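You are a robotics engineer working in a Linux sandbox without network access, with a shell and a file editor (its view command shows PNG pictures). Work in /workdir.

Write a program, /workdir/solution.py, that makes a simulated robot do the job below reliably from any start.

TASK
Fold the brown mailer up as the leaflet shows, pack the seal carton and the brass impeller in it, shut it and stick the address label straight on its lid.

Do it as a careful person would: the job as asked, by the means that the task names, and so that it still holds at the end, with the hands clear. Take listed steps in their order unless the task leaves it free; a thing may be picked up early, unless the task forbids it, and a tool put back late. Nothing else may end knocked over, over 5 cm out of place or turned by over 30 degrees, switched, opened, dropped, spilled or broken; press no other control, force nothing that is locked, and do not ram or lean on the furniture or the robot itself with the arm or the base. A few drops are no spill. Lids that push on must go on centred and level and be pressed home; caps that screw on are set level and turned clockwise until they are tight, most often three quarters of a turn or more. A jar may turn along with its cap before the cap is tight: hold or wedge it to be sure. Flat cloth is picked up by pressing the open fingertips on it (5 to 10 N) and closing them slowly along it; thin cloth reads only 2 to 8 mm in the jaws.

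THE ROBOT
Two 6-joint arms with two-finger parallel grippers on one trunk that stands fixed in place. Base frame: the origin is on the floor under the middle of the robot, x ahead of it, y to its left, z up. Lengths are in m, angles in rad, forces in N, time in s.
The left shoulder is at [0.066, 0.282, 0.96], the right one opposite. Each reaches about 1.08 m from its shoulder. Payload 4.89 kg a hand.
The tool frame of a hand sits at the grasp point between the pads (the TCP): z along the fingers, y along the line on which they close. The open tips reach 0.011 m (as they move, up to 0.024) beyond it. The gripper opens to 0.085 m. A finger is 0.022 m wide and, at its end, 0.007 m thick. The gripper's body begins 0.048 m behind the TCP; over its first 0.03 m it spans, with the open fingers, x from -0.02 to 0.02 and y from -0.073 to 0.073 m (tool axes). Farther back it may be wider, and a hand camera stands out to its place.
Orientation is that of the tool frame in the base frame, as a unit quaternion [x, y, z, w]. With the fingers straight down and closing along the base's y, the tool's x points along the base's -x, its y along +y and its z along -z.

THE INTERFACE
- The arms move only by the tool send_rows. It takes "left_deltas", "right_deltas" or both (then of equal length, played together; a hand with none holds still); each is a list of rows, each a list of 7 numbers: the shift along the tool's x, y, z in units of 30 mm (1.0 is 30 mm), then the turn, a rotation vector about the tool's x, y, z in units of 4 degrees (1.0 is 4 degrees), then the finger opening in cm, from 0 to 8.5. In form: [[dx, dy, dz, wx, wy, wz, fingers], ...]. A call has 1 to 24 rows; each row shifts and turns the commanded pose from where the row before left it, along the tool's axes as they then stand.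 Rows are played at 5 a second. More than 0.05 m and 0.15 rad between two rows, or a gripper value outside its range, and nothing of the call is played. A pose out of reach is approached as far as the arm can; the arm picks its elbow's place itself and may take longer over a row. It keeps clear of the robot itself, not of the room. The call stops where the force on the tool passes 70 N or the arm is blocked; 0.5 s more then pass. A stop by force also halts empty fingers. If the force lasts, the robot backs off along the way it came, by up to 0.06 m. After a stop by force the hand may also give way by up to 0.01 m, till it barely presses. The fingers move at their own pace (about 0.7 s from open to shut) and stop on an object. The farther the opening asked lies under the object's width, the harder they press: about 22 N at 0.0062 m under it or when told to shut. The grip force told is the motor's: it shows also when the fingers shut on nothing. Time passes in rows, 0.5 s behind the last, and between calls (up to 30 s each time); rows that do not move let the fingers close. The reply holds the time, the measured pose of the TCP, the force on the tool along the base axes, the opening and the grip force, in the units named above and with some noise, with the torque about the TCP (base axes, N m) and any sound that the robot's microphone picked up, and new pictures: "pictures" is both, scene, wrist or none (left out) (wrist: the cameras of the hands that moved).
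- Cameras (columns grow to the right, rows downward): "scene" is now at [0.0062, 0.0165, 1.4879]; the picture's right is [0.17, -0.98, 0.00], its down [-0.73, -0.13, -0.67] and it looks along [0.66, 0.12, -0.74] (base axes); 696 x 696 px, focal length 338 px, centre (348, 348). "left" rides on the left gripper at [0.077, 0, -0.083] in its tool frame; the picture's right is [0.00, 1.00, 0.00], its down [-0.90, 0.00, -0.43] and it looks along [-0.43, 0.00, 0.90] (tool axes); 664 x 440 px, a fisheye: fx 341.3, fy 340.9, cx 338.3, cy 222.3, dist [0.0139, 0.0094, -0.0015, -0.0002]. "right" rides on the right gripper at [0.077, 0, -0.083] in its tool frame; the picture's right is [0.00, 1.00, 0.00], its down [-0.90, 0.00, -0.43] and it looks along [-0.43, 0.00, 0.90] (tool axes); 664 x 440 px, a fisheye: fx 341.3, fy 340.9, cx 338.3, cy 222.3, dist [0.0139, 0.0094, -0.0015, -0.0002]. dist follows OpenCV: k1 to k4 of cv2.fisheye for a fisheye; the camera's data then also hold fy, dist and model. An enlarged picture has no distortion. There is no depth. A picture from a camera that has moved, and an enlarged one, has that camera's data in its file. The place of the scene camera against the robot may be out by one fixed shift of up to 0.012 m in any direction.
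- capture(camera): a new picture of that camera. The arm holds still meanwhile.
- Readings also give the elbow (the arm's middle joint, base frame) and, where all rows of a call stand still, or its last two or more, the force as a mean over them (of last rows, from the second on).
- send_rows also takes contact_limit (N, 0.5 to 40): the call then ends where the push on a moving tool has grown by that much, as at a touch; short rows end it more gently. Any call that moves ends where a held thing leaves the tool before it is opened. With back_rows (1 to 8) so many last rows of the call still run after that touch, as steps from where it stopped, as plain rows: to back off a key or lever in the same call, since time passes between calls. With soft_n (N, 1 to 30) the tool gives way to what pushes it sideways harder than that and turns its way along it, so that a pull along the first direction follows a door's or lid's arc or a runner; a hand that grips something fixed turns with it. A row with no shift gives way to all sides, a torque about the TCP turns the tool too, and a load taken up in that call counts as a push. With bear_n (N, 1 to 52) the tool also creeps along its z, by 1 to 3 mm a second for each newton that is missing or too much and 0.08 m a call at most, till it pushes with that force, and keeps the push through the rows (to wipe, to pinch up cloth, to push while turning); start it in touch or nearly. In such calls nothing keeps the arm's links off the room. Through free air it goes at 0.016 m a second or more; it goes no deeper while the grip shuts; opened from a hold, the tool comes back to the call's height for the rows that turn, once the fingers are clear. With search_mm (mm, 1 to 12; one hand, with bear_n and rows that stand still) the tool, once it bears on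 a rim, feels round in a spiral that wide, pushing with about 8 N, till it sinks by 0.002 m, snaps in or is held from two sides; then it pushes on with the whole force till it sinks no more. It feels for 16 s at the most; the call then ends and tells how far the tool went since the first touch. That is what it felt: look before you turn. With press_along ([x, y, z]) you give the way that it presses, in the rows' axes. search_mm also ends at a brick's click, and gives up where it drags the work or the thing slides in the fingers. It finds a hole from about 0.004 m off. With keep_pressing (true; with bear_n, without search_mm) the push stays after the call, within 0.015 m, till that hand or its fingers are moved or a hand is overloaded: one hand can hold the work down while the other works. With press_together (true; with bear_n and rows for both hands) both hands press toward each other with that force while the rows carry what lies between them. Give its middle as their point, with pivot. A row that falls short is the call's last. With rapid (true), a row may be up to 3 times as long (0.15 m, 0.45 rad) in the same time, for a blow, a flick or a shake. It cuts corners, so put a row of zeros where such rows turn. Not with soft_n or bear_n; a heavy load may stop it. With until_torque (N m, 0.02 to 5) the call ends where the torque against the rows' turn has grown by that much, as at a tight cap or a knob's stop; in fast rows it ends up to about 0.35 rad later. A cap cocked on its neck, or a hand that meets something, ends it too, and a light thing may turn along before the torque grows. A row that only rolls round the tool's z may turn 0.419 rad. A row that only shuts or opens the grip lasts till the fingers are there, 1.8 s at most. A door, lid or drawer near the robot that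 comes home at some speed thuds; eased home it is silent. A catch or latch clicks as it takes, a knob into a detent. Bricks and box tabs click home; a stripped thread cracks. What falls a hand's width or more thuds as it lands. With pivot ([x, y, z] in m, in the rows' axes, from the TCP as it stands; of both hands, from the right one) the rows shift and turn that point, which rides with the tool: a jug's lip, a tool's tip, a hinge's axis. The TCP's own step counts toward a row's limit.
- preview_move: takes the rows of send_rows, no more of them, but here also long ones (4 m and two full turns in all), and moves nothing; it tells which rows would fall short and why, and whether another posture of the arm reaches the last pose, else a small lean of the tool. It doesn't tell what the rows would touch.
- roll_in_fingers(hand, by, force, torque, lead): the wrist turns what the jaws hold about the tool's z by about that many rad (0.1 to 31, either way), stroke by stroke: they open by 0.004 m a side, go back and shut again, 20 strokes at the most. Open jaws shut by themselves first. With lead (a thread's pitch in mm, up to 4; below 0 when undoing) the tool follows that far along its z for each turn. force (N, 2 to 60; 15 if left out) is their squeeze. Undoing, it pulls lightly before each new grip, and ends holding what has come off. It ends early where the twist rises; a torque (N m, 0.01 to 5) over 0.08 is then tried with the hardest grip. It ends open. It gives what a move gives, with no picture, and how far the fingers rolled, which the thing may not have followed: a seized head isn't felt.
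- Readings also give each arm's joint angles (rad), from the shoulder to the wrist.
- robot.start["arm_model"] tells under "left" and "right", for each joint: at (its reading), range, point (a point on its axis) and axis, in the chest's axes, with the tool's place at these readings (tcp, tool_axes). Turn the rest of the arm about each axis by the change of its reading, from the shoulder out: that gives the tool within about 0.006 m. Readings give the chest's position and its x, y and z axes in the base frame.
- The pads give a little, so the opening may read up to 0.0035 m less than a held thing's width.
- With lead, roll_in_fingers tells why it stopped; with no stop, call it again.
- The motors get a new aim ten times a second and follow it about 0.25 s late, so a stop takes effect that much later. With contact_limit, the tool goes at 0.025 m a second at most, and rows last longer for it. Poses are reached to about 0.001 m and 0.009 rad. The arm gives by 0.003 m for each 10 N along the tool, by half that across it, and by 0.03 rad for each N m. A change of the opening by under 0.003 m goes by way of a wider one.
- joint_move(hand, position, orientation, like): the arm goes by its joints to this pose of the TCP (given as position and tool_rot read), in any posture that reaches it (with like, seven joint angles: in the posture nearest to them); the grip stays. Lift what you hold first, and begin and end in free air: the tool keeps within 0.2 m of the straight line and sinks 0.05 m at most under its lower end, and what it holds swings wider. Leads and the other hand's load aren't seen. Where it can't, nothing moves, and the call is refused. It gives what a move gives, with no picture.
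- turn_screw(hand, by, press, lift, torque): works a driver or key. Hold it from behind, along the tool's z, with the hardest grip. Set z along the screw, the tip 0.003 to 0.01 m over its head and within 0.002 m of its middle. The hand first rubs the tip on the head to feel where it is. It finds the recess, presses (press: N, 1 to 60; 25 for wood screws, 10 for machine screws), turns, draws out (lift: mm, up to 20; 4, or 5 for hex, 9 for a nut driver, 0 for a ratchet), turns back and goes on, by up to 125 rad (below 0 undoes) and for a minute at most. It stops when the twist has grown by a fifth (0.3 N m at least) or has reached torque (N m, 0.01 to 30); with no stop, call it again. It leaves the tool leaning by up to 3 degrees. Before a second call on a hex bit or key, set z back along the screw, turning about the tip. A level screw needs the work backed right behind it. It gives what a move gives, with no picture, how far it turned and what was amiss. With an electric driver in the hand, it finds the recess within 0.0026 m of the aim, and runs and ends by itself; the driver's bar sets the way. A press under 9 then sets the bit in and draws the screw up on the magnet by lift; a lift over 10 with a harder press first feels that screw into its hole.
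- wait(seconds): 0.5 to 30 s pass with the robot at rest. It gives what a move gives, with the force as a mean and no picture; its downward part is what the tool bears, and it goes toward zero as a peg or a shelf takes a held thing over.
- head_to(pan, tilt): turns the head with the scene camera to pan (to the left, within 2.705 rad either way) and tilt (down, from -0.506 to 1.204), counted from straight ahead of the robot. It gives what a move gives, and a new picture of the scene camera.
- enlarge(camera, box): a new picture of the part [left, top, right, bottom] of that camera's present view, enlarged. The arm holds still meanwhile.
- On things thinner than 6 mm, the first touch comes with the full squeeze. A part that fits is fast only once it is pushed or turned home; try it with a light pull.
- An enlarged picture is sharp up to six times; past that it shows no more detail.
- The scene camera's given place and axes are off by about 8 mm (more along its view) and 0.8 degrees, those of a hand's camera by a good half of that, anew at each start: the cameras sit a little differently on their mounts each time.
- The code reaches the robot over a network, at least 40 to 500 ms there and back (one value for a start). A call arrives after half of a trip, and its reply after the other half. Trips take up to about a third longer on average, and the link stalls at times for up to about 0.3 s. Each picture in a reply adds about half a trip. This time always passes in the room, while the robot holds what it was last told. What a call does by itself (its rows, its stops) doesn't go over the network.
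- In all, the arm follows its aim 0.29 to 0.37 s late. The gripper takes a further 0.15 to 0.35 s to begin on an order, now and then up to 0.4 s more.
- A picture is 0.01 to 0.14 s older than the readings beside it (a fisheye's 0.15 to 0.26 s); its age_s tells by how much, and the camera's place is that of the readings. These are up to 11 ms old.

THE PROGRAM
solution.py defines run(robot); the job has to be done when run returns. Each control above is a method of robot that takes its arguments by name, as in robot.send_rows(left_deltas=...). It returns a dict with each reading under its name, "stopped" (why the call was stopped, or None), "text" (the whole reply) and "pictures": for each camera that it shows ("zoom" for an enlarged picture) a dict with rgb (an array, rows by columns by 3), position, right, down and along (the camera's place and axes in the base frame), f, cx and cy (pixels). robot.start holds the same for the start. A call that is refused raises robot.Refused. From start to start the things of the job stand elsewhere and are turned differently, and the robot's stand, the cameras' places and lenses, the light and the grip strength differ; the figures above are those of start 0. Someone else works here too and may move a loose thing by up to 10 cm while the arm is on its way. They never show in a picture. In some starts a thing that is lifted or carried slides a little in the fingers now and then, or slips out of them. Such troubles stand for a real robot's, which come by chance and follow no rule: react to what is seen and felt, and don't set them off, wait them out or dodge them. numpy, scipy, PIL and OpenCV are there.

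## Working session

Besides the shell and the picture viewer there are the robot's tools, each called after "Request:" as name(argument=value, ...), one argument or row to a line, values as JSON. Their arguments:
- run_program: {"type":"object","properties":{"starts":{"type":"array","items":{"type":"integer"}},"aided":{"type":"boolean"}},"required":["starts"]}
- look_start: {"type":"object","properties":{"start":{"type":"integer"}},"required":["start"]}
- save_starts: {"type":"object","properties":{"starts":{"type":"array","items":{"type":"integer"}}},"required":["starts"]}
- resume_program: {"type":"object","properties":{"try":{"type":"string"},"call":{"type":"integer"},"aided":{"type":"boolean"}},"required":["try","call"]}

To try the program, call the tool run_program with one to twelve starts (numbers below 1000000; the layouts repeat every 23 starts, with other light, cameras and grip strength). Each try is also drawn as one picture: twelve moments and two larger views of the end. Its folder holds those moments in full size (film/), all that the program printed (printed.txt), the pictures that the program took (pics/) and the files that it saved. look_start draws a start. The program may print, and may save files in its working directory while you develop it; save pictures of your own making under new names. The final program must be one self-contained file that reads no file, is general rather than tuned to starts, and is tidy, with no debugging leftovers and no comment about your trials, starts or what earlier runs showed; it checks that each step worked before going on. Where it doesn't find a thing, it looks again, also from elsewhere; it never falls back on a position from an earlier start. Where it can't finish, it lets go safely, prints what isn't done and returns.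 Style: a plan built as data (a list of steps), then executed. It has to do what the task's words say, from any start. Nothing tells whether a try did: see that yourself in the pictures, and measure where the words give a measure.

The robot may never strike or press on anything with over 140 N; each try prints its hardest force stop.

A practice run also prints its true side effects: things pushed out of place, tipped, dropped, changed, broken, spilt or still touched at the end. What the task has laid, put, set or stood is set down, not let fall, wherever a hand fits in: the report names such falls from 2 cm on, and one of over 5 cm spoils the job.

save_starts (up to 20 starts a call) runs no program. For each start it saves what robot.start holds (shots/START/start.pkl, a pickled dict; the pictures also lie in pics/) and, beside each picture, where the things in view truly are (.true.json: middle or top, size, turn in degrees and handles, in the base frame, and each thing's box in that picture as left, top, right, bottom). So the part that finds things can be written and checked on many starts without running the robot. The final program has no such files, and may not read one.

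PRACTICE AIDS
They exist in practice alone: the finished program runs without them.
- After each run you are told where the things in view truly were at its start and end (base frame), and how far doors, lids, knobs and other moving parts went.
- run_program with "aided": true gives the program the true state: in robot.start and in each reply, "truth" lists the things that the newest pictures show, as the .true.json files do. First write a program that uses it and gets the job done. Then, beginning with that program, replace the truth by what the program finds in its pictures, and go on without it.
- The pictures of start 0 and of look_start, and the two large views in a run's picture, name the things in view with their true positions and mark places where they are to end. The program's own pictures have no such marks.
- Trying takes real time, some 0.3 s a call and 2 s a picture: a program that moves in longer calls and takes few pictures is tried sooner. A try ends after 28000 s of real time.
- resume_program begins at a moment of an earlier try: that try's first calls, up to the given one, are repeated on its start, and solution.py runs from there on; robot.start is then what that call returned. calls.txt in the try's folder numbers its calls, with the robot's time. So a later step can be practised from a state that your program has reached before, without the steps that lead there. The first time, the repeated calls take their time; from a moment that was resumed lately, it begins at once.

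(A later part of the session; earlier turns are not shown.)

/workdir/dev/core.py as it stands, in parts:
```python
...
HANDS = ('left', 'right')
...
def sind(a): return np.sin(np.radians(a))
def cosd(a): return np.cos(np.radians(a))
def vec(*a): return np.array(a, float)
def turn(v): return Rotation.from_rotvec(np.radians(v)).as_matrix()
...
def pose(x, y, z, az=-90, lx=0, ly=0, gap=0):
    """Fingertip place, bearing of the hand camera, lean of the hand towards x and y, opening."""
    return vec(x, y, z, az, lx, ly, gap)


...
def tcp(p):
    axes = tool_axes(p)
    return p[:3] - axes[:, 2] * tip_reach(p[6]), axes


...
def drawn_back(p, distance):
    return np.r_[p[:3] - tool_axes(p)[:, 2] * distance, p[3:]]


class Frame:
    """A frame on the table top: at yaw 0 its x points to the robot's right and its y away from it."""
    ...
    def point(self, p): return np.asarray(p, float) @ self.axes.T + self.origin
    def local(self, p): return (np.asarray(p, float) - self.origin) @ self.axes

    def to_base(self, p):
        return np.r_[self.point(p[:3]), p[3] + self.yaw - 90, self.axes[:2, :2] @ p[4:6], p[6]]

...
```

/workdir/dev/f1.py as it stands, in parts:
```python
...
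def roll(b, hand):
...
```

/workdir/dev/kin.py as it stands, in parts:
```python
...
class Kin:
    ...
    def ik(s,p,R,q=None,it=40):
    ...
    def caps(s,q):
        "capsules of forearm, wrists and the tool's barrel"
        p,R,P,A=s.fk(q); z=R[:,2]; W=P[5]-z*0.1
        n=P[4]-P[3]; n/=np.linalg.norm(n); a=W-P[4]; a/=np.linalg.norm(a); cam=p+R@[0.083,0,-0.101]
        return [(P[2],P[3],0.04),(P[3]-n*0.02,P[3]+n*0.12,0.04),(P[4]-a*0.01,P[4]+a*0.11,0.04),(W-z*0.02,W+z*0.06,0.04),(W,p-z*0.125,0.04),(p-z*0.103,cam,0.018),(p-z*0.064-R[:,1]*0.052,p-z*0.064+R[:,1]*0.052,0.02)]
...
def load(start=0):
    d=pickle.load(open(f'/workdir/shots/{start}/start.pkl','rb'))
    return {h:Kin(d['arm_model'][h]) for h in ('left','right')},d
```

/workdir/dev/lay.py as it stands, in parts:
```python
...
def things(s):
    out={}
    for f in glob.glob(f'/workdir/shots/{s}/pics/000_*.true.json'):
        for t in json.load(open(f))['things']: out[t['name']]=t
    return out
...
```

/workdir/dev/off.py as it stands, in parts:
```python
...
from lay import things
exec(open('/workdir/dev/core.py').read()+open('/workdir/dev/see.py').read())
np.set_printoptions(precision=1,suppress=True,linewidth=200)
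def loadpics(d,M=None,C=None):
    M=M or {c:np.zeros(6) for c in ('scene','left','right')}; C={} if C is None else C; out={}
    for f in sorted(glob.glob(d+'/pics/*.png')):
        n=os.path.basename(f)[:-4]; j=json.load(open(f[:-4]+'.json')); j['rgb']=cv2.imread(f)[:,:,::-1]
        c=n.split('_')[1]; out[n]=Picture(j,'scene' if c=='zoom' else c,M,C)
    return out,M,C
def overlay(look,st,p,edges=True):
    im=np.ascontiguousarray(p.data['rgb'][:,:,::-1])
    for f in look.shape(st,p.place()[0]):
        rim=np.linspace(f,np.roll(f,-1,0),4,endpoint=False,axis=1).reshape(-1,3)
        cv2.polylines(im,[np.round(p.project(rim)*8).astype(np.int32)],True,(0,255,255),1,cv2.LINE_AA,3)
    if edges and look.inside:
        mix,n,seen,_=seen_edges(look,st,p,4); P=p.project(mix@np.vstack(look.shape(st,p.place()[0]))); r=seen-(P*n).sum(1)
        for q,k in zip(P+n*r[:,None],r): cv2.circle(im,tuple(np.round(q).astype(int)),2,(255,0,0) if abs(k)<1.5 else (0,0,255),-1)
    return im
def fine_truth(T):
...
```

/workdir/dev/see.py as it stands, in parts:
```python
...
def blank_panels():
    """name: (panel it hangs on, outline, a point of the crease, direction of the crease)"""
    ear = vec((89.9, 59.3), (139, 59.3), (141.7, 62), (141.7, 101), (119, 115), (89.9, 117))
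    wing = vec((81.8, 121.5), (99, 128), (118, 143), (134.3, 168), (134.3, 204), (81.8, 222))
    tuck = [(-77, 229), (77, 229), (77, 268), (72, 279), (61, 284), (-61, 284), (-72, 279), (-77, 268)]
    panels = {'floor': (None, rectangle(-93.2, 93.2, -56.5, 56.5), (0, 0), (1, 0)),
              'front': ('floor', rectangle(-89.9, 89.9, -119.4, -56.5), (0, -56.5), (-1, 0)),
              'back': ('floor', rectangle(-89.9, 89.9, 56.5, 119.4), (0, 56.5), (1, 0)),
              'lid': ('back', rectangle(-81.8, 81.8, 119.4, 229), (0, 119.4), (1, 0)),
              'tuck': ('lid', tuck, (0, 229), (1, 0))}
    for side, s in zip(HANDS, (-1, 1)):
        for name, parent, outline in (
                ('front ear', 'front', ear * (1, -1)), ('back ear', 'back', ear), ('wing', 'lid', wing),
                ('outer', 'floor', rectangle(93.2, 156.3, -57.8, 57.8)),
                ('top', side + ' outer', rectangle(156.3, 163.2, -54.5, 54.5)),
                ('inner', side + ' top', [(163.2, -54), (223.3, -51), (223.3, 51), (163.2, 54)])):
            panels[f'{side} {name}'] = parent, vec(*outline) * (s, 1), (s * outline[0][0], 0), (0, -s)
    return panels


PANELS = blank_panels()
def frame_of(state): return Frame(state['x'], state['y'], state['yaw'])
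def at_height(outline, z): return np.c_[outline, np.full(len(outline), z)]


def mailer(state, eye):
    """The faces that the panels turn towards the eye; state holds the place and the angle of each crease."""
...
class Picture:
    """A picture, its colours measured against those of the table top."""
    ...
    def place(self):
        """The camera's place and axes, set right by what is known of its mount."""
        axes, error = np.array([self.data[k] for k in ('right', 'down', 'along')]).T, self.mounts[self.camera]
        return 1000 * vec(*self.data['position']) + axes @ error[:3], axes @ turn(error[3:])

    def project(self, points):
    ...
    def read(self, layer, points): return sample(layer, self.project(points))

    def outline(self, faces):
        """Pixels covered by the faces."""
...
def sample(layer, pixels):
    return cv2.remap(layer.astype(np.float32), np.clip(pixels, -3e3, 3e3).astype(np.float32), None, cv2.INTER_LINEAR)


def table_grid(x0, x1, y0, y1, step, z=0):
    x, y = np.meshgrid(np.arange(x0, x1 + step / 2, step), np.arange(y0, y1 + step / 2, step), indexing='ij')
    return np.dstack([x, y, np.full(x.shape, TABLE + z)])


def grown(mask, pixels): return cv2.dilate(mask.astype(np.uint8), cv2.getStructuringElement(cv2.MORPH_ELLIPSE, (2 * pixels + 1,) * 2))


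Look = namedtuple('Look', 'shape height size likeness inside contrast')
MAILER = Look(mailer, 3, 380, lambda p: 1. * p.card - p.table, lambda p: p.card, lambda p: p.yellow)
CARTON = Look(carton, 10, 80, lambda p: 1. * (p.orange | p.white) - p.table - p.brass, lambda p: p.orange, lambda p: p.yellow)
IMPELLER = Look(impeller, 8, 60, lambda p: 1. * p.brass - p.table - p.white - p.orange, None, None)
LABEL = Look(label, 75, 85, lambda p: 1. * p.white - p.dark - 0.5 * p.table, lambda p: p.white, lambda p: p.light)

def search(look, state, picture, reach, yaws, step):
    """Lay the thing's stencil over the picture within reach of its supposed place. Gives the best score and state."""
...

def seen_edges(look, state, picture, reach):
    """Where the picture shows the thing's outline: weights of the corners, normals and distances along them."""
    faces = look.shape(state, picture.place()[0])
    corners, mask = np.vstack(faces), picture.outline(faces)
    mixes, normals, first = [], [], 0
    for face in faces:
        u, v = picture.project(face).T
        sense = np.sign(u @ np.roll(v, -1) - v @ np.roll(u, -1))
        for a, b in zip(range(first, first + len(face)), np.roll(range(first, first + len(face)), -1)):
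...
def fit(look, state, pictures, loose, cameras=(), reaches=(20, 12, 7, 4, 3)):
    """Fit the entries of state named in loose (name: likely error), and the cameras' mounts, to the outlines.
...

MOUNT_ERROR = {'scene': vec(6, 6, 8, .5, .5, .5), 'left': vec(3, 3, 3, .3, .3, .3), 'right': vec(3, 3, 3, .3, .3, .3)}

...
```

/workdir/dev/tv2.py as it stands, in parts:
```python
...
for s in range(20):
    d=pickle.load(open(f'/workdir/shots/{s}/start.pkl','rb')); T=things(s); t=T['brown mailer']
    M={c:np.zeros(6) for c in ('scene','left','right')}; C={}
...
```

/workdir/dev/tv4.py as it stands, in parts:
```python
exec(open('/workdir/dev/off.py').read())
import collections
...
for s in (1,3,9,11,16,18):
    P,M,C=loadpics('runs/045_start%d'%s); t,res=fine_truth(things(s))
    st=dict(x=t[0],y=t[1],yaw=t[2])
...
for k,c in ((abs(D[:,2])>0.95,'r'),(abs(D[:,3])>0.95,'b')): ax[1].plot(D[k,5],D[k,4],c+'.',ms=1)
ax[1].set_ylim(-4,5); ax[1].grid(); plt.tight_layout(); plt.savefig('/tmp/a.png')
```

```bash
cd /workdir; python3 - <<'E'
import re
s=open('dev/see.py').read()
s=s.replace("wing = vec((81.8, 121.5), (99, 128), (118, 143), (134.3, 168), (134.3, 204), (81.8, 222))","wing = vec((81.8, 120.3), (99.8, 126.6), (118.6, 142), (135.2, 167.3), (135.2, 203.5), (81.8, 222))")
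s=s.replace("(77, 268), (72, 279), (61, 284), (-61, 284), (-72, 279), (-77, 268)","(77, 268), (71.5, 278.5), (61, 284.7), (-61, 284.7), (-71.5, 278.5), (-77, 268)")
s=s.replace("(223.3, -51), (223.3, 51)","(224.4, -51), (224.4, 51)")
open('dev/see.py','w').write(s)
E
cat > dev/tv5.py <<'E'
import sys
src=open('/workdir/dev/off.py').read()
if sys.argv[1]=='f':
    src=src.replace("open('/workdir/dev/see.py').read()","open('/workdir/dev/see.py').read().replace('turn(error[3:])','turn(error[3:6])').replace('        fy = d','        scale = scale * (1 + self.mounts[self.camera][6] / 100)\\n        fy = d').replace('.5, .5, .5)','.5, .5, .5, 1.5)').replace('.3, .3, .3)','.3, .3, .3, 1.5)').replace('6 * len','7 * len').replace('(-1, 6)','(-1, 7)')").replace('zeros(6)','zeros(7)')
exec(src)
for s in (1,3,9,11,16,18):
    P,M,C=loadpics('runs/045_start%d'%s); t,res=fine_truth({k:v for k,v in things(s).items() if not any(w in k for w in ('ear','wing','inner','tuck'))})
    st=dict(x=t[0],y=t[1],yaw=t[2])
    ps=[p for n,p in P.items() if 'scene' not in n and not n.startswith('000')]
    st,q=fit(MAILER,st,ps,dict(x=30,y=30,yaw=10),cameras=list(M),reaches=(30,20,12,7,4,3))
    print(s,(vec(st['x'],st['y'],st['yaw'])-t).round(2),np.round(100*np.array(q)),*M.values())
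    print('    each:',*[vec(*[v for v in fit(MAILER,st,[p],dict(x=5,y=5,yaw=2),reaches=(4,3))[0].values()][:2])-t[:2] for p in ps])
E
python3 dev/tv5.py n & python3 dev/tv5.py f > /tmp/f.txt; wait; cat /tmp/f.txt
```

```text
1 [-1.  -0.6 -0.1] [57. 60. 90. 93. 97. 90. 95. 93. 90.] [-1.3 -2.  25.3 -1.   0.5  0.2] [ 4.6 -1.6 -7.6  0.2  0.4  0. ] [ 1.  -2.3 -0.4  0.3 -0.  -0.2]
    each: [-1.1  0.5] [-1.  -1.2] [-1.  -0.6] [-1.  -0.5] [-1.  -0.7] [-1.  -0.6] [-1.1 -0.1] [-1.  -1.3] [-1.  -0.6]
3 [0.9 0.4 0.1] [64. 46. 93. 95. 84. 93. 99. 89. 93.] [-5.5 -8.  31.9  0.6 -0.2 -0.6] [-2.  -1.3 -0.9 -0.3  0.   0.1] [ 5.2 -2.9  8.3  0.1  0.3  0.1]
    each: [0.9 0.8] [-1.4 -1.4] [0.9 0.4] [1.  0.5] [0.5 0.2] [0.9 0.4] [1.1 0.7] [ 0.3 -0.3] [0.9 0.4]
9 [ 1.2 -0.8 -0.1] [57. 61. 93. 98. 97. 93. 97. 95. 93.] [-4.8  7.4 31.3  0.3  0.2  1. ] [ 2.3 -0.2  4.9  0.1  0.3  0.6] [ 1.5 -3.2  4.  -0.3 -0.2 -0.5]
    each: [1.3 0.2] [ 1.  -1.7] [ 1.2 -0.8] [ 1.1 -0.6] [ 0.9 -1.6] [ 1.1 -0.8] [ 1.2 -0.3] [ 0.9 -1.7] [ 1.1 -0.8]
11 [-0.3  0.4 -0.1] [55. 51. 98. 87. 94. 98. 86. 86. 97.] [11.  11.9 26.6  0.2 -0.2 -0. ] [ 2.8  1.7 -2.7 -0.1  0.2  0. ] [ 1.1 -1.3 -5.7  0.1  0.2  0.3]
    each: [-0.8  1.5] [ 0.2 -1.2] [-0.4  0.4] [-0.4  0.5] [ 0.2 -0.4] [-0.4  0.4] [-0.8  1.7] [ 0.4 -0.8] [-0.3  0.4]
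16 [ 0.8 -0.9 -0.1] [65. 57. 92. 80. 92. 92. 85. 97. 92.] [-9.2 -4.7  2.7  0.2 -0.1  0.3] [-1.5 -1.9  5.  -0.  -0.1  0.5] [3.  0.2 3.5 0.3 0.  0.4]
    each: [0.8 0.1] [ 0.7 -1.6] [ 0.8 -0.9] [ 0.7 -0.8] [ 0.7 -1.5] [ 0.8 -0.9] [0.8 0.5] [ 0.7 -1.6] [ 0.8 -0.9]
18 [-1.2  0.1  0.1] [66. 53. 93. 91. 96. 94. 87. 88. 92.] [ 7.7 11.8  8.9 -0.6 -0.2 -0.5] [ 1.4 -5.6  7.7  0.3  0.1  0.2] [ 4.8  0.1  4.4 -0.2 -0.1 -0.4]
    each: [-1.4  1.1] [-0.9 -1.4] [-1.2  0.1] [-1.4  0.4] [-1.2 -0.4] [-1.2  0.1] [-1.7  1.4] [-0.9 -0.9] [-1.2  0.1]
1 [-1.  -0.6 -0.1] [57. 59. 90. 93. 97. 90. 96. 93. 90.] [-0.8 -0.4  9.8 -0.9  0.5  0.3  1.5] [ 4.6 -1.5 -7.4  0.2  0.4  0.  -0. ] [ 0.7 -2.7 -2.8  0.2  0.  -0.2  0.6]
    each: [-1.1  0.5] [-1.  -1.2] [-1.  -0.6] [-1.  -0.5] [-1.  -0.8] [-1.  -0.7] [-1.1 -0.1] [-1.  -1.1] [-1.  -0.6]
3 [0.7 0.3 0.1] [64. 46. 91. 95. 85. 92. 99. 90. 91.] [-6.2 -5.9 14.7  0.8 -0.2 -0.6  1.7] [-2.1 -1.1 -0.2 -0.3  0.   0.2 -0.2] [ 4.5 -3.2  4.7  0.1  0.5  0.1  0.8]
    each: [0.8 0.7] [-1.3 -1.3] [0.7 0.3] [0.8 0.4] [0.3 0. ] [0.7 0.3] [0.9 0.7] [ 0.1 -0.3] [0.7 0.3]
9 [ 1.1 -0.8 -0.2] [57. 61. 90. 98. 97. 90. 96. 96. 90.] [-6.7  4.6 18.6  0.2  0.3  1.   1.4] [ 2.8 -0.6  2.  -0.   0.2  0.6  0.7] [ 1.  -3.7  0.9 -0.3 -0.1 -0.5  0.7]
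    each: [1.1 0.2] [ 0.7 -1.8] [ 1.1 -0.8] [ 1.1 -0.4] [ 0.9 -1.6] [ 1.  -0.8] [ 1.1 -0.4] [ 1.4 -0.8] [ 1.  -0.8]
11 [-0.3  0.5 -0.1] [57. 51. 98. 87. 94. 98. 85. 77. 98.] [11.1 13.7 11.1  0.3 -0.2  0.   1.6] [ 2.5  1.8 -0.8 -0.1  0.2  0.  -0.4] [ 1.8 -0.8 -2.8  0.2  0.1  0.3 -0.7]
    each: [-0.7  1.5] [ 0.3 -1.2] [-0.3  0.5] [-0.5  0.6] [ 0.1 -0. ] [-0.4  0.5] [-0.9  1.8] [ 0.5 -1. ] [-0.3  0.5]
16 [ 0.8 -0.8 -0.1] [65. 56. 92. 80. 91. 92. 91. 97. 92.] [-8.9 -4.2 -2.5  0.2 -0.1  0.2  0.5] [-1.7 -2.3  2.4 -0.1 -0.1  0.5  0.6] [ 2.7 -0.5  0.5  0.2  0.1  0.4  0.6]
    each: [0.7 0.2] [ 0.5 -1.6] [ 0.8 -0.8] [ 0.7 -0.6] [ 0.7 -1.4] [ 0.8 -0.8] [0.8 0.5] [ 0.7 -1.2] [ 0.8 -0.8]
18 [-1.3  0.1  0.1] [66. 53. 92. 91. 96. 91. 90. 90. 91.] [ 8.2 12.   0.4 -0.6 -0.2 -0.5  0.8] [ 1.8 -6.2  3.3  0.2  0.1  0.2  1. ] [ 4.5 -0.3  2.5 -0.3 -0.  -0.4  0.5]
    each: [-1.7  1.1] [-1.1 -1.4] [-1.3  0.2] [-1.4  0.5] [-1.2 -0.7] [-1.3  0.2] [-1.5  0.8] [-1.  -0.8] [-1.3  0.2]
```

```bash
cd /workdir; sed -i "s/'scene': vec(6, 6, 8, .5, .5, .5), 'left': vec(3, 3, 3, .3, .3, .3), 'right': vec(3, 3, 3, .3, .3, .3)/'scene': vec(6, 6, 15, .5, .5, .5), 'left': vec(3, 3, 5, .3, .3, .3), 'right': vec(3, 3, 5, .3, .3, .3)/" dev/see.py; cat > dev/tr1.py <<'E'
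exec(open('/workdir/dev/off.py').read())
from kin import load
def solve(K,p,q=None):
    c,R=tcp(p); q,e=K.ik(c/1000,R,q,it=150); return q,e*1000
K,_=load(0); k=K['right']; print(k.rng.round(2).T)
for y in (-100,-200,-300):
  for z in (4,110):
    out=[]
    for lean in (0,10,20):
        q=None; x=800
        while True:
            q,e=solve(k,vec(x,y,740+z,-180,-lean,0,60),q)
            if e>0.5 or abs(q[2])<0.3: break
            x+=5
        out.append(x)
    print(y,z,out)
for s in range(20):
    K,_=load(s); T=things(s); o=[]
    for n in ('seal carton','brass impeller'):
        x,y=np.array(T[n]['centre'][:2])*1000; q,e=solve(K['right'],vec(x,y,744,-180,0,0,60)); o.append('%s r%.0f e%.0f elbow %.2f'%(n[:4],np.hypot(x-66,y+282),e,q[2]))
    t=T['address label']; F=Frame(1000*t['centre'][0],1000*t['centre'][1],t['yaw']+90); q=None
    for d in (70,0):
        p=F.to_base(drawn_back(pose(-33,-15.8-16*cosd(32),75+16*sind(32),az=-180,ly=-58),d)); q,e=solve(K['left'],p,q)
        lo=min(min(a[2],b[2])-r if max(a[0],b[0])>0.50 else 1 for a,b,r in K['left'].caps(q)[:4]); o.append('e%.0f %s low %.3f'%(e,q,lo))
    print(s,*o[:2],'| L',F.origin[:2],F.yaw,*o[2:])
E
python3 dev/tr1.py
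```

```text
[[-3.  -1.7  0.  -1.1 -3.  -3. ]
 [ 3.   1.9  2.9  4.8  3.   3. ]]
-100 4 [920, 965, 1005]
-100 110 [910, 955, 1000]
-200 4 [950, 995, 1035]
-200 110 [940, 985, 1030]
-300 4 [970, 1015, 1055]
-300 110 [960, 1005, 1050]
0 seal r773 e0 elbow 1.10 bras r668 e0 elbow 1.51 | L [857. 378.] 14.0 e0 [-0.1  0.7  2.1  3.8  1.7 -1.5] low 0.868 e0 [-0.1  0.9  1.9  3.7  1.7 -1.5] low 0.831
1 seal r769 e0 elbow 1.22 bras r913 e240 elbow 0.03 | L [688. 352.] 1.0 e0 [-0.3  0.6  2.6  4.2  1.3 -1.7] low 1.000 e0 [-0.3  0.7  2.4  4.1  1.4 -1.7] low 1.000
2 seal r839 e0 elbow 0.81 bras r867 e0 elbow 0.43 | L [889. 284.] 27.0 e0 [ 0.2  0.8  1.8  3.5  2.1 -1.2] low 0.876 e0 [ 0.1  0.9  1.6  3.5  2.1 -1.2] low 0.837
3 seal r782 e0 elbow 1.11 bras r867 e0 elbow 0.67 | L [806. 379.] -39.0 e0 [-0.6  0.6  2.   3.1  0.6 -2.6] low 0.913 e0 [-0.5  0.8  1.9  3.2  0.7 -2.5] low 0.865
4 seal r763 e0 elbow 1.16 bras r861 e0 elbow 0.54 | L [765. 419.] -20.0 e0 [-0.6  0.6  2.3  3.6  0.8 -2.2] low 0.930 e0 [-0.5  0.8  2.1  3.7  0.9 -2.1] low 0.845
5 seal r902 e54 elbow 0.03 bras r718 e0 elbow 1.37 | L [892. 265.] 33.0 e0 [ 0.3  0.8  1.7  3.3  2.3 -1. ] low 0.882 e0 [ 0.2  1.   1.6  3.4  2.2 -1.1] low 0.842
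6 seal r884 e0 elbow 0.26 bras r778 e0 elbow 1.13 | L [933. 448.] -24.0 e0 [-0.5  0.8  1.7  3.3  0.8 -2.2] low 0.886 e0 [-0.4  1.   1.5  3.3  0.9 -2.1] low 0.845
7 seal r700 e0 elbow 1.48 bras r846 e0 elbow 0.74 | L [809. 376.] -20.0 e0 [-0.5  0.7  2.2  3.6  0.9 -2.1] low 0.881 e0 [-0.4  0.8  2.   3.6  1.  -2. ] low 0.840
8 seal r651 e0 elbow 1.68 bras r811 e0 elbow 0.97 | L [798. 383.] -13.0 e0 [-0.5  0.6  2.2  3.8  1.  -2. ] low 0.876 e0 [-0.4  0.8  2.   3.8  1.1 -1.9] low 0.837
9 seal r697 e0 elbow 1.50 bras r817 e0 elbow 0.86 | L [858. 358.] -15.0 e0 [-0.4  0.7  2.   3.7  1.  -1.9] low 0.874 e0 [-0.3  0.9  1.9  3.6  1.1 -1.9] low 0.836
10 seal r702 e0 elbow 1.37 bras r881 e0 elbow 0.29 | L [748. 493.] -10.0 e0 [-0.7  0.6  2.3  3.7  0.8 -2.2] low 1.000 e0 [-0.6  0.8  2.2  3.8  0.9 -2.1] low 0.842
11 seal r742 e0 elbow 1.23 bras r624 e0 elbow 1.59 | L [823. 490.] -5.0 e0 [-0.6  0.7  2.1  3.7  1.  -2. ] low 0.875 e0 [-0.5  0.8  2.   3.7  1.1 -1.9] low 0.836
12 seal r769 e0 elbow 1.24 bras r848 e0 elbow 0.71 | L [890. 386.] -4.0 e0 [-0.3  0.7  2.   3.7  1.3 -1.8] low 0.870 e0 [-0.3  0.9  1.8  3.7  1.3 -1.8] low 0.833
13 seal r781 e0 elbow 1.07 bras r901 e122 elbow 0.03 | L [898. 437.] 22.0 e0 [-0.1  0.8  1.9  3.7  1.8 -1.4] low 0.869 e0 [-0.1  0.9  1.7  3.6  1.8 -1.4] low 0.832
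14 seal r664 e0 elbow 1.57 bras r820 e0 elbow 0.85 | L [773. 440.] 24.0 e0 [-0.1  0.6  2.3  3.9  1.8 -1.4] low 0.930 e0 [-0.2  0.8  2.1  3.9  1.8 -1.4] low 0.832
15 seal r590 e0 elbow 1.85 bras r756 e0 elbow 1.26 | L [881. 377.] -18.0 e0 [-0.4  0.7  1.9  3.6  1.  -2. ] low 0.877 e0 [-0.3  0.9  1.8  3.5  1.  -2. ] low 0.838
16 seal r627 e0 elbow 1.66 bras r825 e0 elbow 0.76 | L [878. 456.] -31.0 e0 [-0.6  0.8  1.8  3.1  0.7 -2.4] low 0.900 e0 [-0.5  0.9  1.6  3.2  0.7 -2.3] low 0.856
17 seal r900 e98 elbow 0.03 bras r684 e0 elbow 1.50 | L [854. 361.] 33.0 e0 [ 0.1  0.7  1.9  3.5  2.2 -1.1] low 0.876 e0 [ 0.1  0.9  1.8  3.6  2.1 -1.2] low 0.837
18 seal r653 e0 elbow 1.61 bras r903 e73 elbow 0.03 | L [962. 306.] -16.0 e0 [-0.2  0.8  1.7  3.5  1.1 -1.9] low 0.872 e0 [-0.2  1.   1.5  3.4  1.2 -1.8] low 0.834
19 seal r680 e0 elbow 1.55 bras r808 e0 elbow 1.02 | L [848. 279.] 30.0 e0 [ 0.3  0.8  1.9  3.5  2.2 -1.1] low 0.879 e0 [ 0.2  0.9  1.7  3.5  2.2 -1.1] low 0.839
```

```bash
cd /workdir; python3 - <<'E'
s=open('dev/see.py').read()
a=s.index("def seen_edges("); b=s.index("MOUNT_ERROR = {")
s=s[:a]+'''Edges = namedtuple('Edges', 'mix normals seen against')


def seen_edges(look, state, picture, reach):
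    """Seek the thing's outline across the place where it is supposed to be.

    For each point found: its mix of the shape's corners, the outline's normal and the distance along it.
    Also counts the points at which the picture plainly shows something else."""
    faces = look.shape(state, picture.place()[0])
    corners, mask = np.vstack(faces), picture.outline(faces)
    stations, first = [], 0
    for face in faces:
        u, v = picture.project(face).T
        sense, ring = np.sign(u @ np.roll(v, -1) - v @ np.roll(u, -1)), first + np.arange(len(face))
        for a, b in zip(ring, np.roll(ring, -1)):
            count = int(np.linalg.norm(corners[a] - corners[b]) / look.spacing)
            stations += [(a, b, (i + 1) / (count + 1), sense) for i in range(count)]
        first += len(face)
    a, b, t, sense = np.array(stations).T
    a, b = np.eye(len(corners))[a.astype(int)], np.eye(len(corners))[b.astype(int)]
    mix = a + t[:, None] * (b - a)
    pixels = picture.project(mix @ corners)
    along = picture.project((mix + 0.01 * (b - a)) @ corners) - pixels
    normals = along[:, ::-1] * (1, -1) * (sense / (np.linalg.norm(along, axis=1) + 1e-9))[:, None]

    def across(layer, offsets): return sample(layer, pixels[:, None] + normals[:, None] * vec(*offsets)[:, None])

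    free = (across(1 - mask, (3, 5, 7)).min(1) > 0.9) & (across(mask, (-2, -4)).min(1) > 0.9)
    offsets, each = np.arange(-reach, reach + 0.1, 0.5), np.arange(len(mix))
    inside, contrast = look.inside(picture), look.contrast(picture)
    drop = across(contrast, offsets - 1) - across(contrast, offsets + 1)
    valid = (across(inside, offsets - 3) > 0.5) & (across(contrast, offsets + 3) < 0.6 * across(contrast, offsets - 3))
    peak = np.clip(np.argmax(drop * valid, axis=1), 1, len(offsets) - 2)
    before, top, after = (drop[each, peak + k] for k in (-1, 0, 1))
    found = free & valid[each, peak] & (top > np.maximum(before, after))
    shift = offsets[peak] + 0.25 * (after - before) / np.maximum(2 * top - before - after, 1e-6)
    wrong = (across(picture.table, (-4, -6)).min(1) > 0.5) | (across(inside, (5, 7)).min(1) > 0.5)
    return Edges(mix[found], normals[found], ((pixels * normals).sum(1) + shift)[found], (free & wrong & ~found).sum())


def fit(look, state, pictures, loose, cameras=(), reaches=(20, 12, 7, 4, 4)):
    """Fit the entries of state named in loose (name: likely error), and the cameras' mounts, to the outlines.

    Gives the share of the outline that agrees, in the picture where it is least, and the state."""
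    state, mounts, n = dict(state), pictures[0].mounts, len(loose)
    spread = np.concatenate([list(loose.values())] + [MOUNT_ERROR[c] for c in cameras])
    prior = np.concatenate([[state.get(k, 0.) for k in loose], np.zeros(6 * len(cameras))])
    values = np.concatenate([prior[:n]] + [mounts[c] for c in cameras])

    def misses(values):
        state.update(zip(loose, values))
        mounts.update(zip(cameras, values[n:].reshape(-1, 6)))
        return [(p.project(e.mix @ np.vstack(look.shape(state, p.place()[0]))) * e.normals).sum(1) - e.seen
                for p, e in zip(pictures, edges)]

    for reach in reaches:
        edges = [seen_edges(look, state, p, reach) for p in pictures]
        miss = np.concatenate(misses(values))
        slopes = np.array([(np.concatenate(misses(values + d)) - miss) / 1e-3 for d in np.diag(1e-3 * spread)]).T
        change = np.zeros(len(values))
        for _ in range(8):
            weighted = slopes.T / (1 + ((miss + slopes @ change) / (reach / 3)) ** 2) ** 2 / 4
            change = -np.linalg.solve(weighted @ slopes + np.eye(len(values)), weighted @ miss + (values - prior) / spread)
        values = values + change * spread
        final = misses(values)
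    return min((abs(miss) < 3).sum() / max(len(miss) + e.against, 40) for miss, e in zip(final, edges)), state


def swept(state, picture, crease):
    """The state with that angle of the crease which covers the most card and the least table."""
    likeness, eye = MAILER.likeness(picture), picture.place()[0]
    angles = np.arange(-10, 125, 5)
    scores = [(picture.outline(mailer({**state, crease: a}, eye)) * likeness).sum() - 4 * abs(a - state[crease]) for a in angles]
    return {**state, crease: float(angles[np.argmax(scores)])}


def table_edge(pictures):
    """The near edge of the table as a frame at y = 0, from pictures taken over the table; None if it isn't seen."""
    grid = table_grid(480, 720, -250, 450, 2)
    green = np.max([p.read(p.table, grid) for p in pictures], axis=0) > 0.5
    green = cv2.morphologyEx(green.astype(np.uint8), cv2.MORPH_OPEN, np.ones((7, 3)))
    x, y = grid[green.argmax(0), 0, 0][green.any(0)] - 1, grid[0, green.any(0), 1]
    lines = [abs(x - slope * y - offset) < 2.5 for slope in np.arange(-0.1, 0.1, 0.004) for offset in range(500, 700, 2)]
    on_line = max(lines, key=np.sum)
    if on_line.sum() < 80:
        return None
    slope, offset = np.polyfit(y[on_line], x[on_line], 1)
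    return Frame(offset, 0, -np.degrees(slope))


'''+s[b:]
s=s.replace("'shape height size likeness inside contrast'","'shape height size spacing likeness inside contrast'")
s=s.replace("Look(mailer, 3, 380,","Look(mailer, 3, 380, 4,").replace("Look(carton, 10, 80,","Look(carton, 10, 80, 2,").replace("Look(impeller, 8, 60,","Look(impeller, 8, 60, 2,")
s=s.replace("Look(label, 75, 85, lambda p: 1. * p.white - p.dark - 0.5 * p.table,","Look(label, 75, 85, 2, lambda p: 1. * p.white - p.dark - 0.2 * p.table,")
open('dev/see.py','w').write(s)
s=open('dev/off.py').read().replace("mix,n,seen,_=","mix,n,seen,_=")
E
cat > dev/tv6.py <<'E'
exec(open('/workdir/dev/off.py').read())
for s in (1,3,9,11,16,18):
    P,M,C=loadpics('runs/045_start%d'%s); T=things(s); t,res=fine_truth(T)
    for f in glob.glob('runs/045_start%d/pics/*.true.json'%s): T.update({t['name']:t for t in json.load(open(f))['things']})
    st=dict(x=t[0],y=t[1],yaw=t[2])
    ps=[p for n,p in P.items() if 'scene' not in n and not n.startswith('000')]
    q,st=fit(MAILER,st,ps,dict(x=30,y=30,yaw=10),cameras=list(M),reaches=(30,20,12,7,4,4))
    E=table_edge([ps[i] for i in (0,1,6,7)]); print(s,'q%.2f'%q,'edge',E.origin[0].round(1),E.yaw.round(2))
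    for n,look,s0,reach,yaws,step in (('seal carton',CARTON,dict(x=820,y=-150),300,range(-90,90,15),3),('brass impeller',IMPELLER,dict(x=820,y=-150),300,[0],3),('address label',LABEL,dict(x=820,y=300,z=75),300,range(-45,45,10),3)):
        out=[]; t=T[n]; per=180 if look is CARTON else 90
        for k,p in P.items():
            if 'zoom' in k or k[:3]=='000' and p.camera!='scene' or p.camera==('right' if look is LABEL else 'left'): continue
            sc,st=search(look,{**s0,'yaw':0},p,reach,yaws,step)
            if look.inside: q,st=fit(look,st,[p],dict(x=8,y=8,yaw=8),reaches=(8,5,4,4))
            else: q=0; sc,st=search(look,st,p,8,[0],1)
            e=(st['x']-1000*t['centre'][0],st['y']-1000*t['centre'][1],(st['yaw']-t['yaw']-90+per/2)%per-per/2)
            out.append(p.camera[0]+'%.2f/%.1f(%.0f %.0f %.0f)'%(sc,q,*e))
        print('  ',n[6],*out)
E
python3 dev/tv6.py
```

```text
1 q0.98 edge 599.9 0.03
   a s0.57/0.2(6 1 -85) r0.47/0.0(268 163 20) s0.58/0.3(3 2 -86) r0.65/1.0(1 1 -89) s0.57/0.2(5 2 -85) r0.43/0.0(265 157 5) s0.58/0.3(4 2 -85)
   i s0.65/0.0(-1 1 41) r0.80/0.0(-1 1 41) s0.64/0.0(0 0 41) r0.22/0.0(-170 -57 41) s0.64/0.0(0 0 41) r0.78/0.0(-1 0 41) s0.56/0.0(-4 3 41)
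   s s0.56/1.0(-1 -2 1) l0.54/1.0(-1 -1 -0) s0.61/1.0(-1 -2 1) l0.53/1.0(-1 -1 -0) s0.57/1.0(-1 -2 1) l0.40/0.4(-132 -211 -1) s0.60/1.0(-1 -2 1)
3 q0.96 edge 601.2 -0.16
   a s0.61/0.0(15 -2 83) r0.38/0.7(-0 -1 89) s0.60/0.0(18 -2 83) r0.68/1.0(1 -2 90) s0.60/0.0(18 -2 83) r0.42/0.9(0 -2 90) s0.60/0.0(18 -2 83)
   i s0.67/0.0(2 1 -30) r0.48/0.0(0 3 -30) s0.67/0.0(2 2 -30) r0.83/0.0(1 1 -30) s0.68/0.0(2 2 -30) r0.81/0.0(1 0 -30) s0.67/0.0(2 2 -30)
   s s0.26/0.0(239 -265 34) l0.60/1.0(1 -1 0) s0.58/1.0(1 -2 1) l0.48/1.0(2 -1 0) s0.59/1.0(1 -2 1) l0.40/0.7(-279 -198 44) s0.58/1.0(1 -2 1)
9 q0.98 edge 602.3 -0.17
   a s0.64/0.0(7 -3 -88) r0.46/0.0(343 204 77) s0.63/0.1(5 -2 -88) r0.68/1.0(0 -1 90) s0.64/0.0(7 -2 -89) r0.47/0.0(340 204 62) s0.63/0.0(7 -2 -89)
   i s0.66/0.0(2 1 -13) r0.87/0.0(1 1 -13) s0.63/0.0(2 2 -13) r0.77/0.0(0 0 -13) s0.65/0.0(2 2 -13) r0.81/0.0(1 0 -13) s0.66/0.0(2 1 -13)
   s s0.39/1.0(-2 -3 1) l0.67/1.0(2 -2 -0) s0.49/1.0(0 -3 -1) l0.70/1.0(2 -1 0) s0.49/1.0(0 -3 -1) l0.44/0.6(-302 -195 18) s0.51/1.0(0 -3 -1)
11 q0.98 edge 601.8 0.17
   a s0.64/0.3(2 1 -87) r0.69/0.4(1 0 -89) s0.66/0.3(1 2 -87) r0.73/0.8(1 -1 89) s0.65/0.3(2 2 -87) r0.44/0.0(306 185 63) s0.65/0.3(2 2 -87)
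   i s0.71/0.0(1 1 -41) r0.81/0.0(0 0 -41) s0.70/0.0(2 1 -41) r0.86/0.0(2 -1 -41) s0.72/0.0(1 1 -41) r0.64/0.0(2 0 -41) s0.73/0.0(2 1 -41)
   s s0.61/1.0(-1 -0 0) l0.48/1.0(-1 0 -0) s0.61/1.0(-1 -1 0) l0.72/1.0(-1 0 0) s0.61/1.0(-1 -1 0) l0.24/0.6(221 -231 7) s0.61/1.0(-1 -1 0)
16 q0.98 edge 601.7 -0.12
   a s0.61/0.0(3 -1 82) r0.58/0.1(-3 -1 -83) s0.58/0.0(3 -1 82) r0.72/0.1(2 -1 -84) s0.59/0.0(3 -1 82) r0.46/0.0(429 260 52) s0.58/0.0(3 -1 82)
   i s0.68/0.0(0 1 10) r0.86/0.0(1 0 10) s0.68/0.0(0 2 10) r0.84/0.0(1 0 10) s0.68/0.0(0 2 10) r0.83/0.0(1 -1 10) s0.68/0.0(0 2 10)
   s s0.28/0.3(169 -396 39) l0.69/1.0(2 -2 -1) s0.55/1.0(1 -4 -1) l0.67/1.0(2 -2 -0) s0.54/1.0(1 -3 -1) l0.47/1.0(2 -1 -0) s0.54/1.0(1 -4 -1)
18 q0.99 edge 650.7 0.21
   a s0.65/0.8(1 2 85) r0.70/1.0(-1 -0 90) s0.63/0.9(2 1 88) r0.67/1.0(1 -2 -90) s0.64/0.9(2 2 88) r0.47/1.0(0 -2 89) s0.64/0.8(1 2 85)
   i s0.65/0.0(-2 2 33) r0.85/0.0(-1 2 33) s0.67/0.0(-2 2 33) r0.22/0.0(-179 27 33) s0.65/0.0(-2 2 33) r0.80/0.0(0 1 33) s0.66/0.0(-2 2 33)
   s s0.55/1.0(-3 -1 -1) l0.59/1.0(-2 -0 -0) s0.54/1.0(-3 -2 -1) l0.50/1.0(-3 -0 -0) s0.40/1.0(-4 -1 1) l0.61/1.0(-2 0 -0) s0.51/1.0(-4 -1 -0)
```

```bash
cd /workdir; python3 - <<'E'
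s=open('dev/see.py').read()
s=s.replace("CARTON = Look(carton, 10, 80, 2, lambda p: 1. * (p.orange | p.white) - p.table - p.brass, lambda p: p.orange, lambda p: p.yellow)",
 "CARTON = Look(carton, 12, 80, 2, lambda p: 1. - 2 * p.table - p.brass - p.dark, None, None)")
open('dev/see.py','w').write(s)
s=open('dev/tv6.py').read().replace("sc,st=search(look,st,p,8,[0],1)","sc,st=search(look,st,p,8,st['yaw']+np.arange(-12,13,2)*(look is CARTON),1); q=p.read(p.white,frame_of(st).point([at_height(np.mgrid[-15:16:5,-25:26:5].reshape(2,-1).T,19)])).mean()").replace("-t['yaw']-90+","-t['yaw']+").replace(",('address label',LABEL,dict(x=820,y=300,z=75),300,range(-45,45,10),3)","")
open('dev/tv6.py','w').write(s)
E
python3 dev/tv6.py | grep ' a '
cat > dev/route.py <<'E'


# ---------------------------------------------------------------- sliding the flat blank about

MIDDLE = vec(0, 60)
NOTCH_PAIRS = vec(((-141.7, 57.8), (141.7, 57.8)), ((-141.7, 57.8), (141.7, -57.8)), ((-141.7, -57.8), (141.7, 57.8)),
                  ((-81.8, 222), (141.7, -57.8)), ((-141.7, -57.8), (81.8, 222)))
RIM = np.vstack([np.linspace(o, np.roll(o, -1, 0), 2, endpoint=False).reshape(-1, 2)
                 for name, (_, o, _, _) in PANELS.items() if name.split()[-1] in ('front', 'tuck', 'ear', 'wing', 'inner')])
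HAND_ROOM = vec((-240, 0), (-270, 80), (-285, 150), (-240, 200), (-140, 290))
OVERHANG, LAST_PULL = 22, 25


def overreach(hand, xy):
    """How far a place lies beyond the easy reach of an upright hand."""
    return np.linalg.norm(xy - vec(-20, 450 if hand == 'left' else -450), axis=-1) - 985


def laid(points, places):
    """Table coordinates of the blank's points when it lies at these places (x, y, yaw)."""
    x, y, yaw = np.moveaxis(places, -1, 0)[..., None]
    return np.stack([x + points[:, 0] * sind(yaw) + points[:, 1] * cosd(yaw),
                     y - points[:, 0] * cosd(yaw) + points[:, 1] * sind(yaw)], -1)


def between(start, end, count):
    """Places on the way from start to end, the blank's middle going straight."""
    def offset(place): return laid(MIDDLE[None], place * (0, 0, 1))[..., 0, :] @ np.eye(2, 3)
    way = np.linspace(start + offset(start), end + offset(end), count, axis=-2)
    return way - offset(way)


class Table:
    """The table's near edge and what room there is on it."""

    def __init__(self, edge, pictures, blank, feeder):
        self.edge, self.feeder, grid = edge, feeder, table_grid(300, 1300, -600, 700, 4)
        free = edge.local(grid)[..., 1] < 12
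        for p in pictures:
            covered = grown(p.outline(mailer(blank, p.place()[0])), 5) & ~p.dark
            free |= p.read(p.table | covered, grid) > 0.5
        taken = cv2.morphologyEx((~free).astype(np.uint8), cv2.MORPH_OPEN, np.ones((3, 3)))
        self.clearance = 4 * (cv2.distanceTransform(1 - taken, cv2.DIST_L2, 5) - cv2.distanceTransform(taken, cv2.DIST_L2, 5))

    def room(self, xy):
        cells = np.clip(np.round((xy - (300, -600)) / 4), 0, vec(*self.clearance.shape) - 1).astype(int)
        return self.clearance[cells[..., 0], cells[..., 1]]

    def inland(self, xy): return (xy - self.edge.origin[:2]) @ self.edge.axes[:2, 1]

    def working_place(self, along, inland=OVERHANG):
        return (self.edge.origin + along[..., None] * -self.edge.axes[:, 0] + inland * self.edge.axes[:, 1]) * (1, 1, 0) + (0, 0, self.edge.yaw)

    def stroke_costs(self, start, end):
        """How awkward it is to slide the blank from start to end, for each pair of notches."""
        def short(values, wanted): return (np.maximum(wanted - values, 0) ** 2).mean(-1)
        way = between(start, end, 8)
        common = 20 + short(self.room(laid(RIM, way)).min(-1), 28) + short(self.inland(laid(MIDDLE[None], way))[..., 0], 70)
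        common = common + np.abs(end - start) @ (0.03, 0.03, 0.05)
        costs = []
        for pair in NOTCH_PAIRS:
            tips = laid(pair + 12 * np.sign(pair), way)
            line = tips[..., 0, :] - tips[..., 1, :]
            tips = np.where((line[..., 4, 1] > 0)[..., None, None, None], tips, tips[..., ::-1, :])
            line = tips[..., 0, :] - tips[..., 1, :]
            cost = common + 20 * short(-abs(np.degrees(np.arctan2(line[..., 0], line[..., 1]))), -52)
            cost = cost + 0.02 * short(np.minimum(self.inland(tips).min(-1), 12), 12)
            for i, hand in enumerate(HANDS):
                cost = cost + 5 * short(-overreach(hand, tips[..., i, :]), 15)
                cost = cost + short(np.linalg.norm(tips[..., i, :] - self.feeder, axis=-1), 135)
            costs.append(cost)
        advance = self.inland(laid(NOTCH_PAIRS[0], start)) - self.inland(laid(NOTCH_PAIRS[0], end))
        sideways = abs(end - start)[..., 1:2]
        costs[0] = costs[0] + 5 * short(advance, 0) + short(1.5 * advance.mean(-1, keepdims=True) + 20, sideways)
        return np.stack(costs, -1)

    def route(self, start):
        """The first stroke (pair of notches, end) of the best way to a working place at the edge, and if it is the last."""
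        chance, best = np.random.default_rng(0), (np.inf,)
        for stops in range(3):
            centre, spread = vec(50, *(760, 50, 0) * stops), vec(70, *(70, 90, 70) * stops)
            for _ in range(4 + 6 * stops):
                trials = centre + spread * chance.normal(size=(300, len(centre)))
                goal, ready = self.working_place(trials[:, 0]), self.working_place(trials[:, 0], OVERHANG + LAST_PULL)
                places = [np.tile(start, (300, 1)), *np.swapaxes(trials[:, 1:].reshape(300, stops, 3), 0, 1), ready]
                strokes = [self.stroke_costs(a, b) for a, b in zip(places, places[1:])]
                room = np.linalg.norm(laid(np.r_[HAND_ROOM, HAND_ROOM * (-1, 1)], goal) - self.feeder, axis=-1).min(-1)
                cost = (sum(s[:, 1:].min(1) + 40 for s in strokes[:-1]) + strokes[-1][:, 0] + 0.3 * np.maximum(110 - room, 0) ** 2
                        + np.maximum(30 - self.room(laid(RIM, goal)).min(-1), 0) ** 2 + (trials[:, 0] - 50) ** 2 / 250)
                order = np.argsort(cost)
                i, elite = order[0], trials[order[:20]]
                if cost[i] < best[0]:
                    best = (cost[i], 1 + strokes[0][i, 1:].argmin(), places[1][i], False) if stops else (cost[i], 0, goal[i], True)
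                centre, spread = elite.mean(0), 1.2 * elite.std(0) + 1
            if best[0] < 100 + 70 * stops:
                break
        self.cost = best[0]
        return NOTCH_PAIRS[best[1]], best[2], best[3]
E
cat > dev/tp1.py <<'E'
exec(open('/workdir/dev/off.py').read()+open('/workdir/dev/route.py').read())
ims=[]
for s in range(20):
    T=things(s); t,_=fine_truth(T); t[2]=(t[2]+180)%360-180; st=dict(x=t[0],y=t[1],yaw=t[2])
    d=pickle.load(open(f'/workdir/shots/{s}/start.pkl','rb')); M={c:np.zeros(6) for c in ('scene','left','right')}; C={}
    ps=[Picture(d['pictures'][c],c,M,C) for c in M]
    fit(MAILER,st,ps,dict(x=.3,y=.3,yaw=.1),cameras=list(M),reaches=(20,20,12,7,4,4))
    E=table_edge(ps[1:2]) or table_edge(ps[2:]); ex=650 if E is not None and E.origin[0]>625 else 600
    l=T['address label']; F=Frame(1000*l['centre'][0],1000*l['centre'][1],l['yaw']+90)
    tb=Table(Frame(ex,0),ps,st,F.point([0,25,0])[:2]); t0=time.time()
    im=np.dstack([np.clip(128+tb.clearance*3,0,255)]*3).astype(np.uint8); im[tb.clearance<0]=(0,0,160); px=lambda P:np.round((P[:,::-1]-(-600,300))/4).astype(np.int32)
    cv2.line(im,(0,(ex-300)//4),(400,(ex-300)//4),(0,150,0)); out=[]
    def draw(p,c):
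        for n,(_,o,_,_) in PANELS.items(): cv2.polylines(im,[px(laid(np.array(o,float),p))],True,c,1)
    draw(t,(200,200,200))
    for k in range(5):
        pair,end,last=tb.route(t); out.append('%.0f p%d %s c%.0f'%(tb.cost,[i for i in range(5) if (NOTCH_PAIRS[i]==pair).all()][0],end.round(),tb.room(laid(RIM,between(t,end,12)))[2:].min())); 
        W=laid(pair,between(t,end,12))
        for j in (0,1): cv2.polylines(im,[px(W[:,j])],False,(0,0,255),2)
        t=end
        if last: break
    draw(t,(255,0,0)); cv2.circle(im,tuple(px(tb.feeder[None])[0]),20,(255,0,255)); 
    for q in px(laid(HAND_ROOM,t)): cv2.circle(im,tuple(q),2,(255,0,255),-1)
    print(s,None if E is None else E.origin[0].round(),*out,'%.1fs'%(time.time()-t0),sep=' | '); im=im[::-1,::-1][20:225,10:290].copy(); cv2.putText(im,str(s),(3,18),0,0.7,(0,255,0),2); ims.append(im)
cv2.imwrite('/tmp/a.png',np.vstack([np.hstack(ims[i:i+5]) for i in range(0,20,5)]))
E
python3 dev/tp1.py
```

```text
   a s0.56/0.9(4 16 -85) r0.62/0.8(0 5 -4) s0.55/0.9(2 17 -85) r0.68/1.0(0 2 -1) s0.55/0.9(3 16 -81) r0.45/0.0(158 323 25) s0.55/0.9(2 17 -85)
   a s0.63/1.0(1 0 -5) r0.64/0.5(-1 1 -1) s0.65/1.0(1 0 -5) r0.85/0.9(1 -1 0) s0.65/1.0(1 1 -5) r0.55/0.5(0 1 -3) s0.64/1.0(1 0 -5)
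   a s0.57/0.8(-14 2 88) r0.49/0.0(117 243 -49) s0.58/0.8(20 2 -88) r0.87/0.9(1 -1 0) s0.57/0.8(-14 2 88) r0.50/0.0(112 249 -43) s0.58/0.8(-14 2 88)
   a s0.64/1.0(2 1 5) r0.84/0.9(0 2 -1) s0.66/1.0(0 1 1) r0.84/1.0(1 1 -3) s0.64/1.0(2 1 5) r0.36/0.7(299 341 61) s0.65/1.0(1 1 5)
   a s0.63/1.0(2 1 -8) r0.70/0.8(-1 2 1) s0.62/1.0(3 1 -16) r0.87/1.0(1 -1 2) s0.62/1.0(2 0 -8) r0.40/0.5(431 251 -46) s0.61/1.0(1 1 -8)
   a s0.63/1.0(5 0 -7) r0.89/0.9(0 0 -1) s0.64/1.0(5 -1 -7) r0.87/0.8(1 -1 -4) s0.64/1.0(5 -1 -7) r0.64/0.7(-2 0 -3) s0.64/1.0(5 -1 -7)
0 | 599.0 | 88 p0 [622.  62.   0.] c26 | 0.2s
1 | 601.0 | 73 p0 [622. -26.   0.] c18 | 0.2s
2 | 594.0 | 106 p1 [665.  33.   7.] c30 | 37 p0 [622.  -4.   0.] c34 | 1.3s
3 | 587.0 | 209 p2 [716. -56. 103.] c32 | 114 p3 [690.  43.  16.] c21 | 42 p0 [622. -17.   0.] c62 | 4.5s
4 | 599.0 | 29 p0 [622.  17.   0.] c37 | 0.2s
5 | 601.0 | 44 p0 [622. -20.   0.] c41 | 0.2s
6 | 632.0 | 22 p0 [672.  54.   0.] c48 | 0.1s
7 | 588.0 | 38 p0 [622.  -8.   0.] c66 | 0.2s
8 | 596.0 | 37 p0 [622.  -5.   0.] c38 | 0.2s
9 | 597.0 | 28 p0 [622.  20.   0.] c43 | 0.1s
10 | 640.0 | 134 p1 [749. 171.  -0.] c36 | 71 p0 [672. 114.   0.] c26 | 0.8s
11 | 602.0 | 571 p1 [706. 209.  -6.] c29 | 505 p0 [622. 174.   0.] c20 | 5.3s
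12 | 643.0 | 24 p0 [672.  41.   0.] c76 | 0.1s
13 | 645.0 | 232 p3 [727. 149. -78.] c35 | 112 p2 [747. 152.   6.] c22 | 25 p0 [672.  61.   0.] c46 | 2.9s
14 | 649.0 | 24 p0 [672.  54.   0.] c48 | 0.1s
15 | 597.0 | 158 p3 [757.  63. -83.] c26 | 88 p4 [715.  55. -26.] c60 | 23 p0 [622.  54.   0.] c97 | 2.9s
16 | 590.0 | 165 p1 [661.  87.   5.] c28 | 26 p0 [622.  86.   0.] c28 | 1.3s
17 | 590.0 | 24 p0 [622.  38.   0.] c54 | 0.1s
18 | 645.0 | 39 p0 [672.  51.   0.] c16 | 0.2s
19 | 588.0 | 103 p0 [622. -40.   0.] c29 | 0.8s
```

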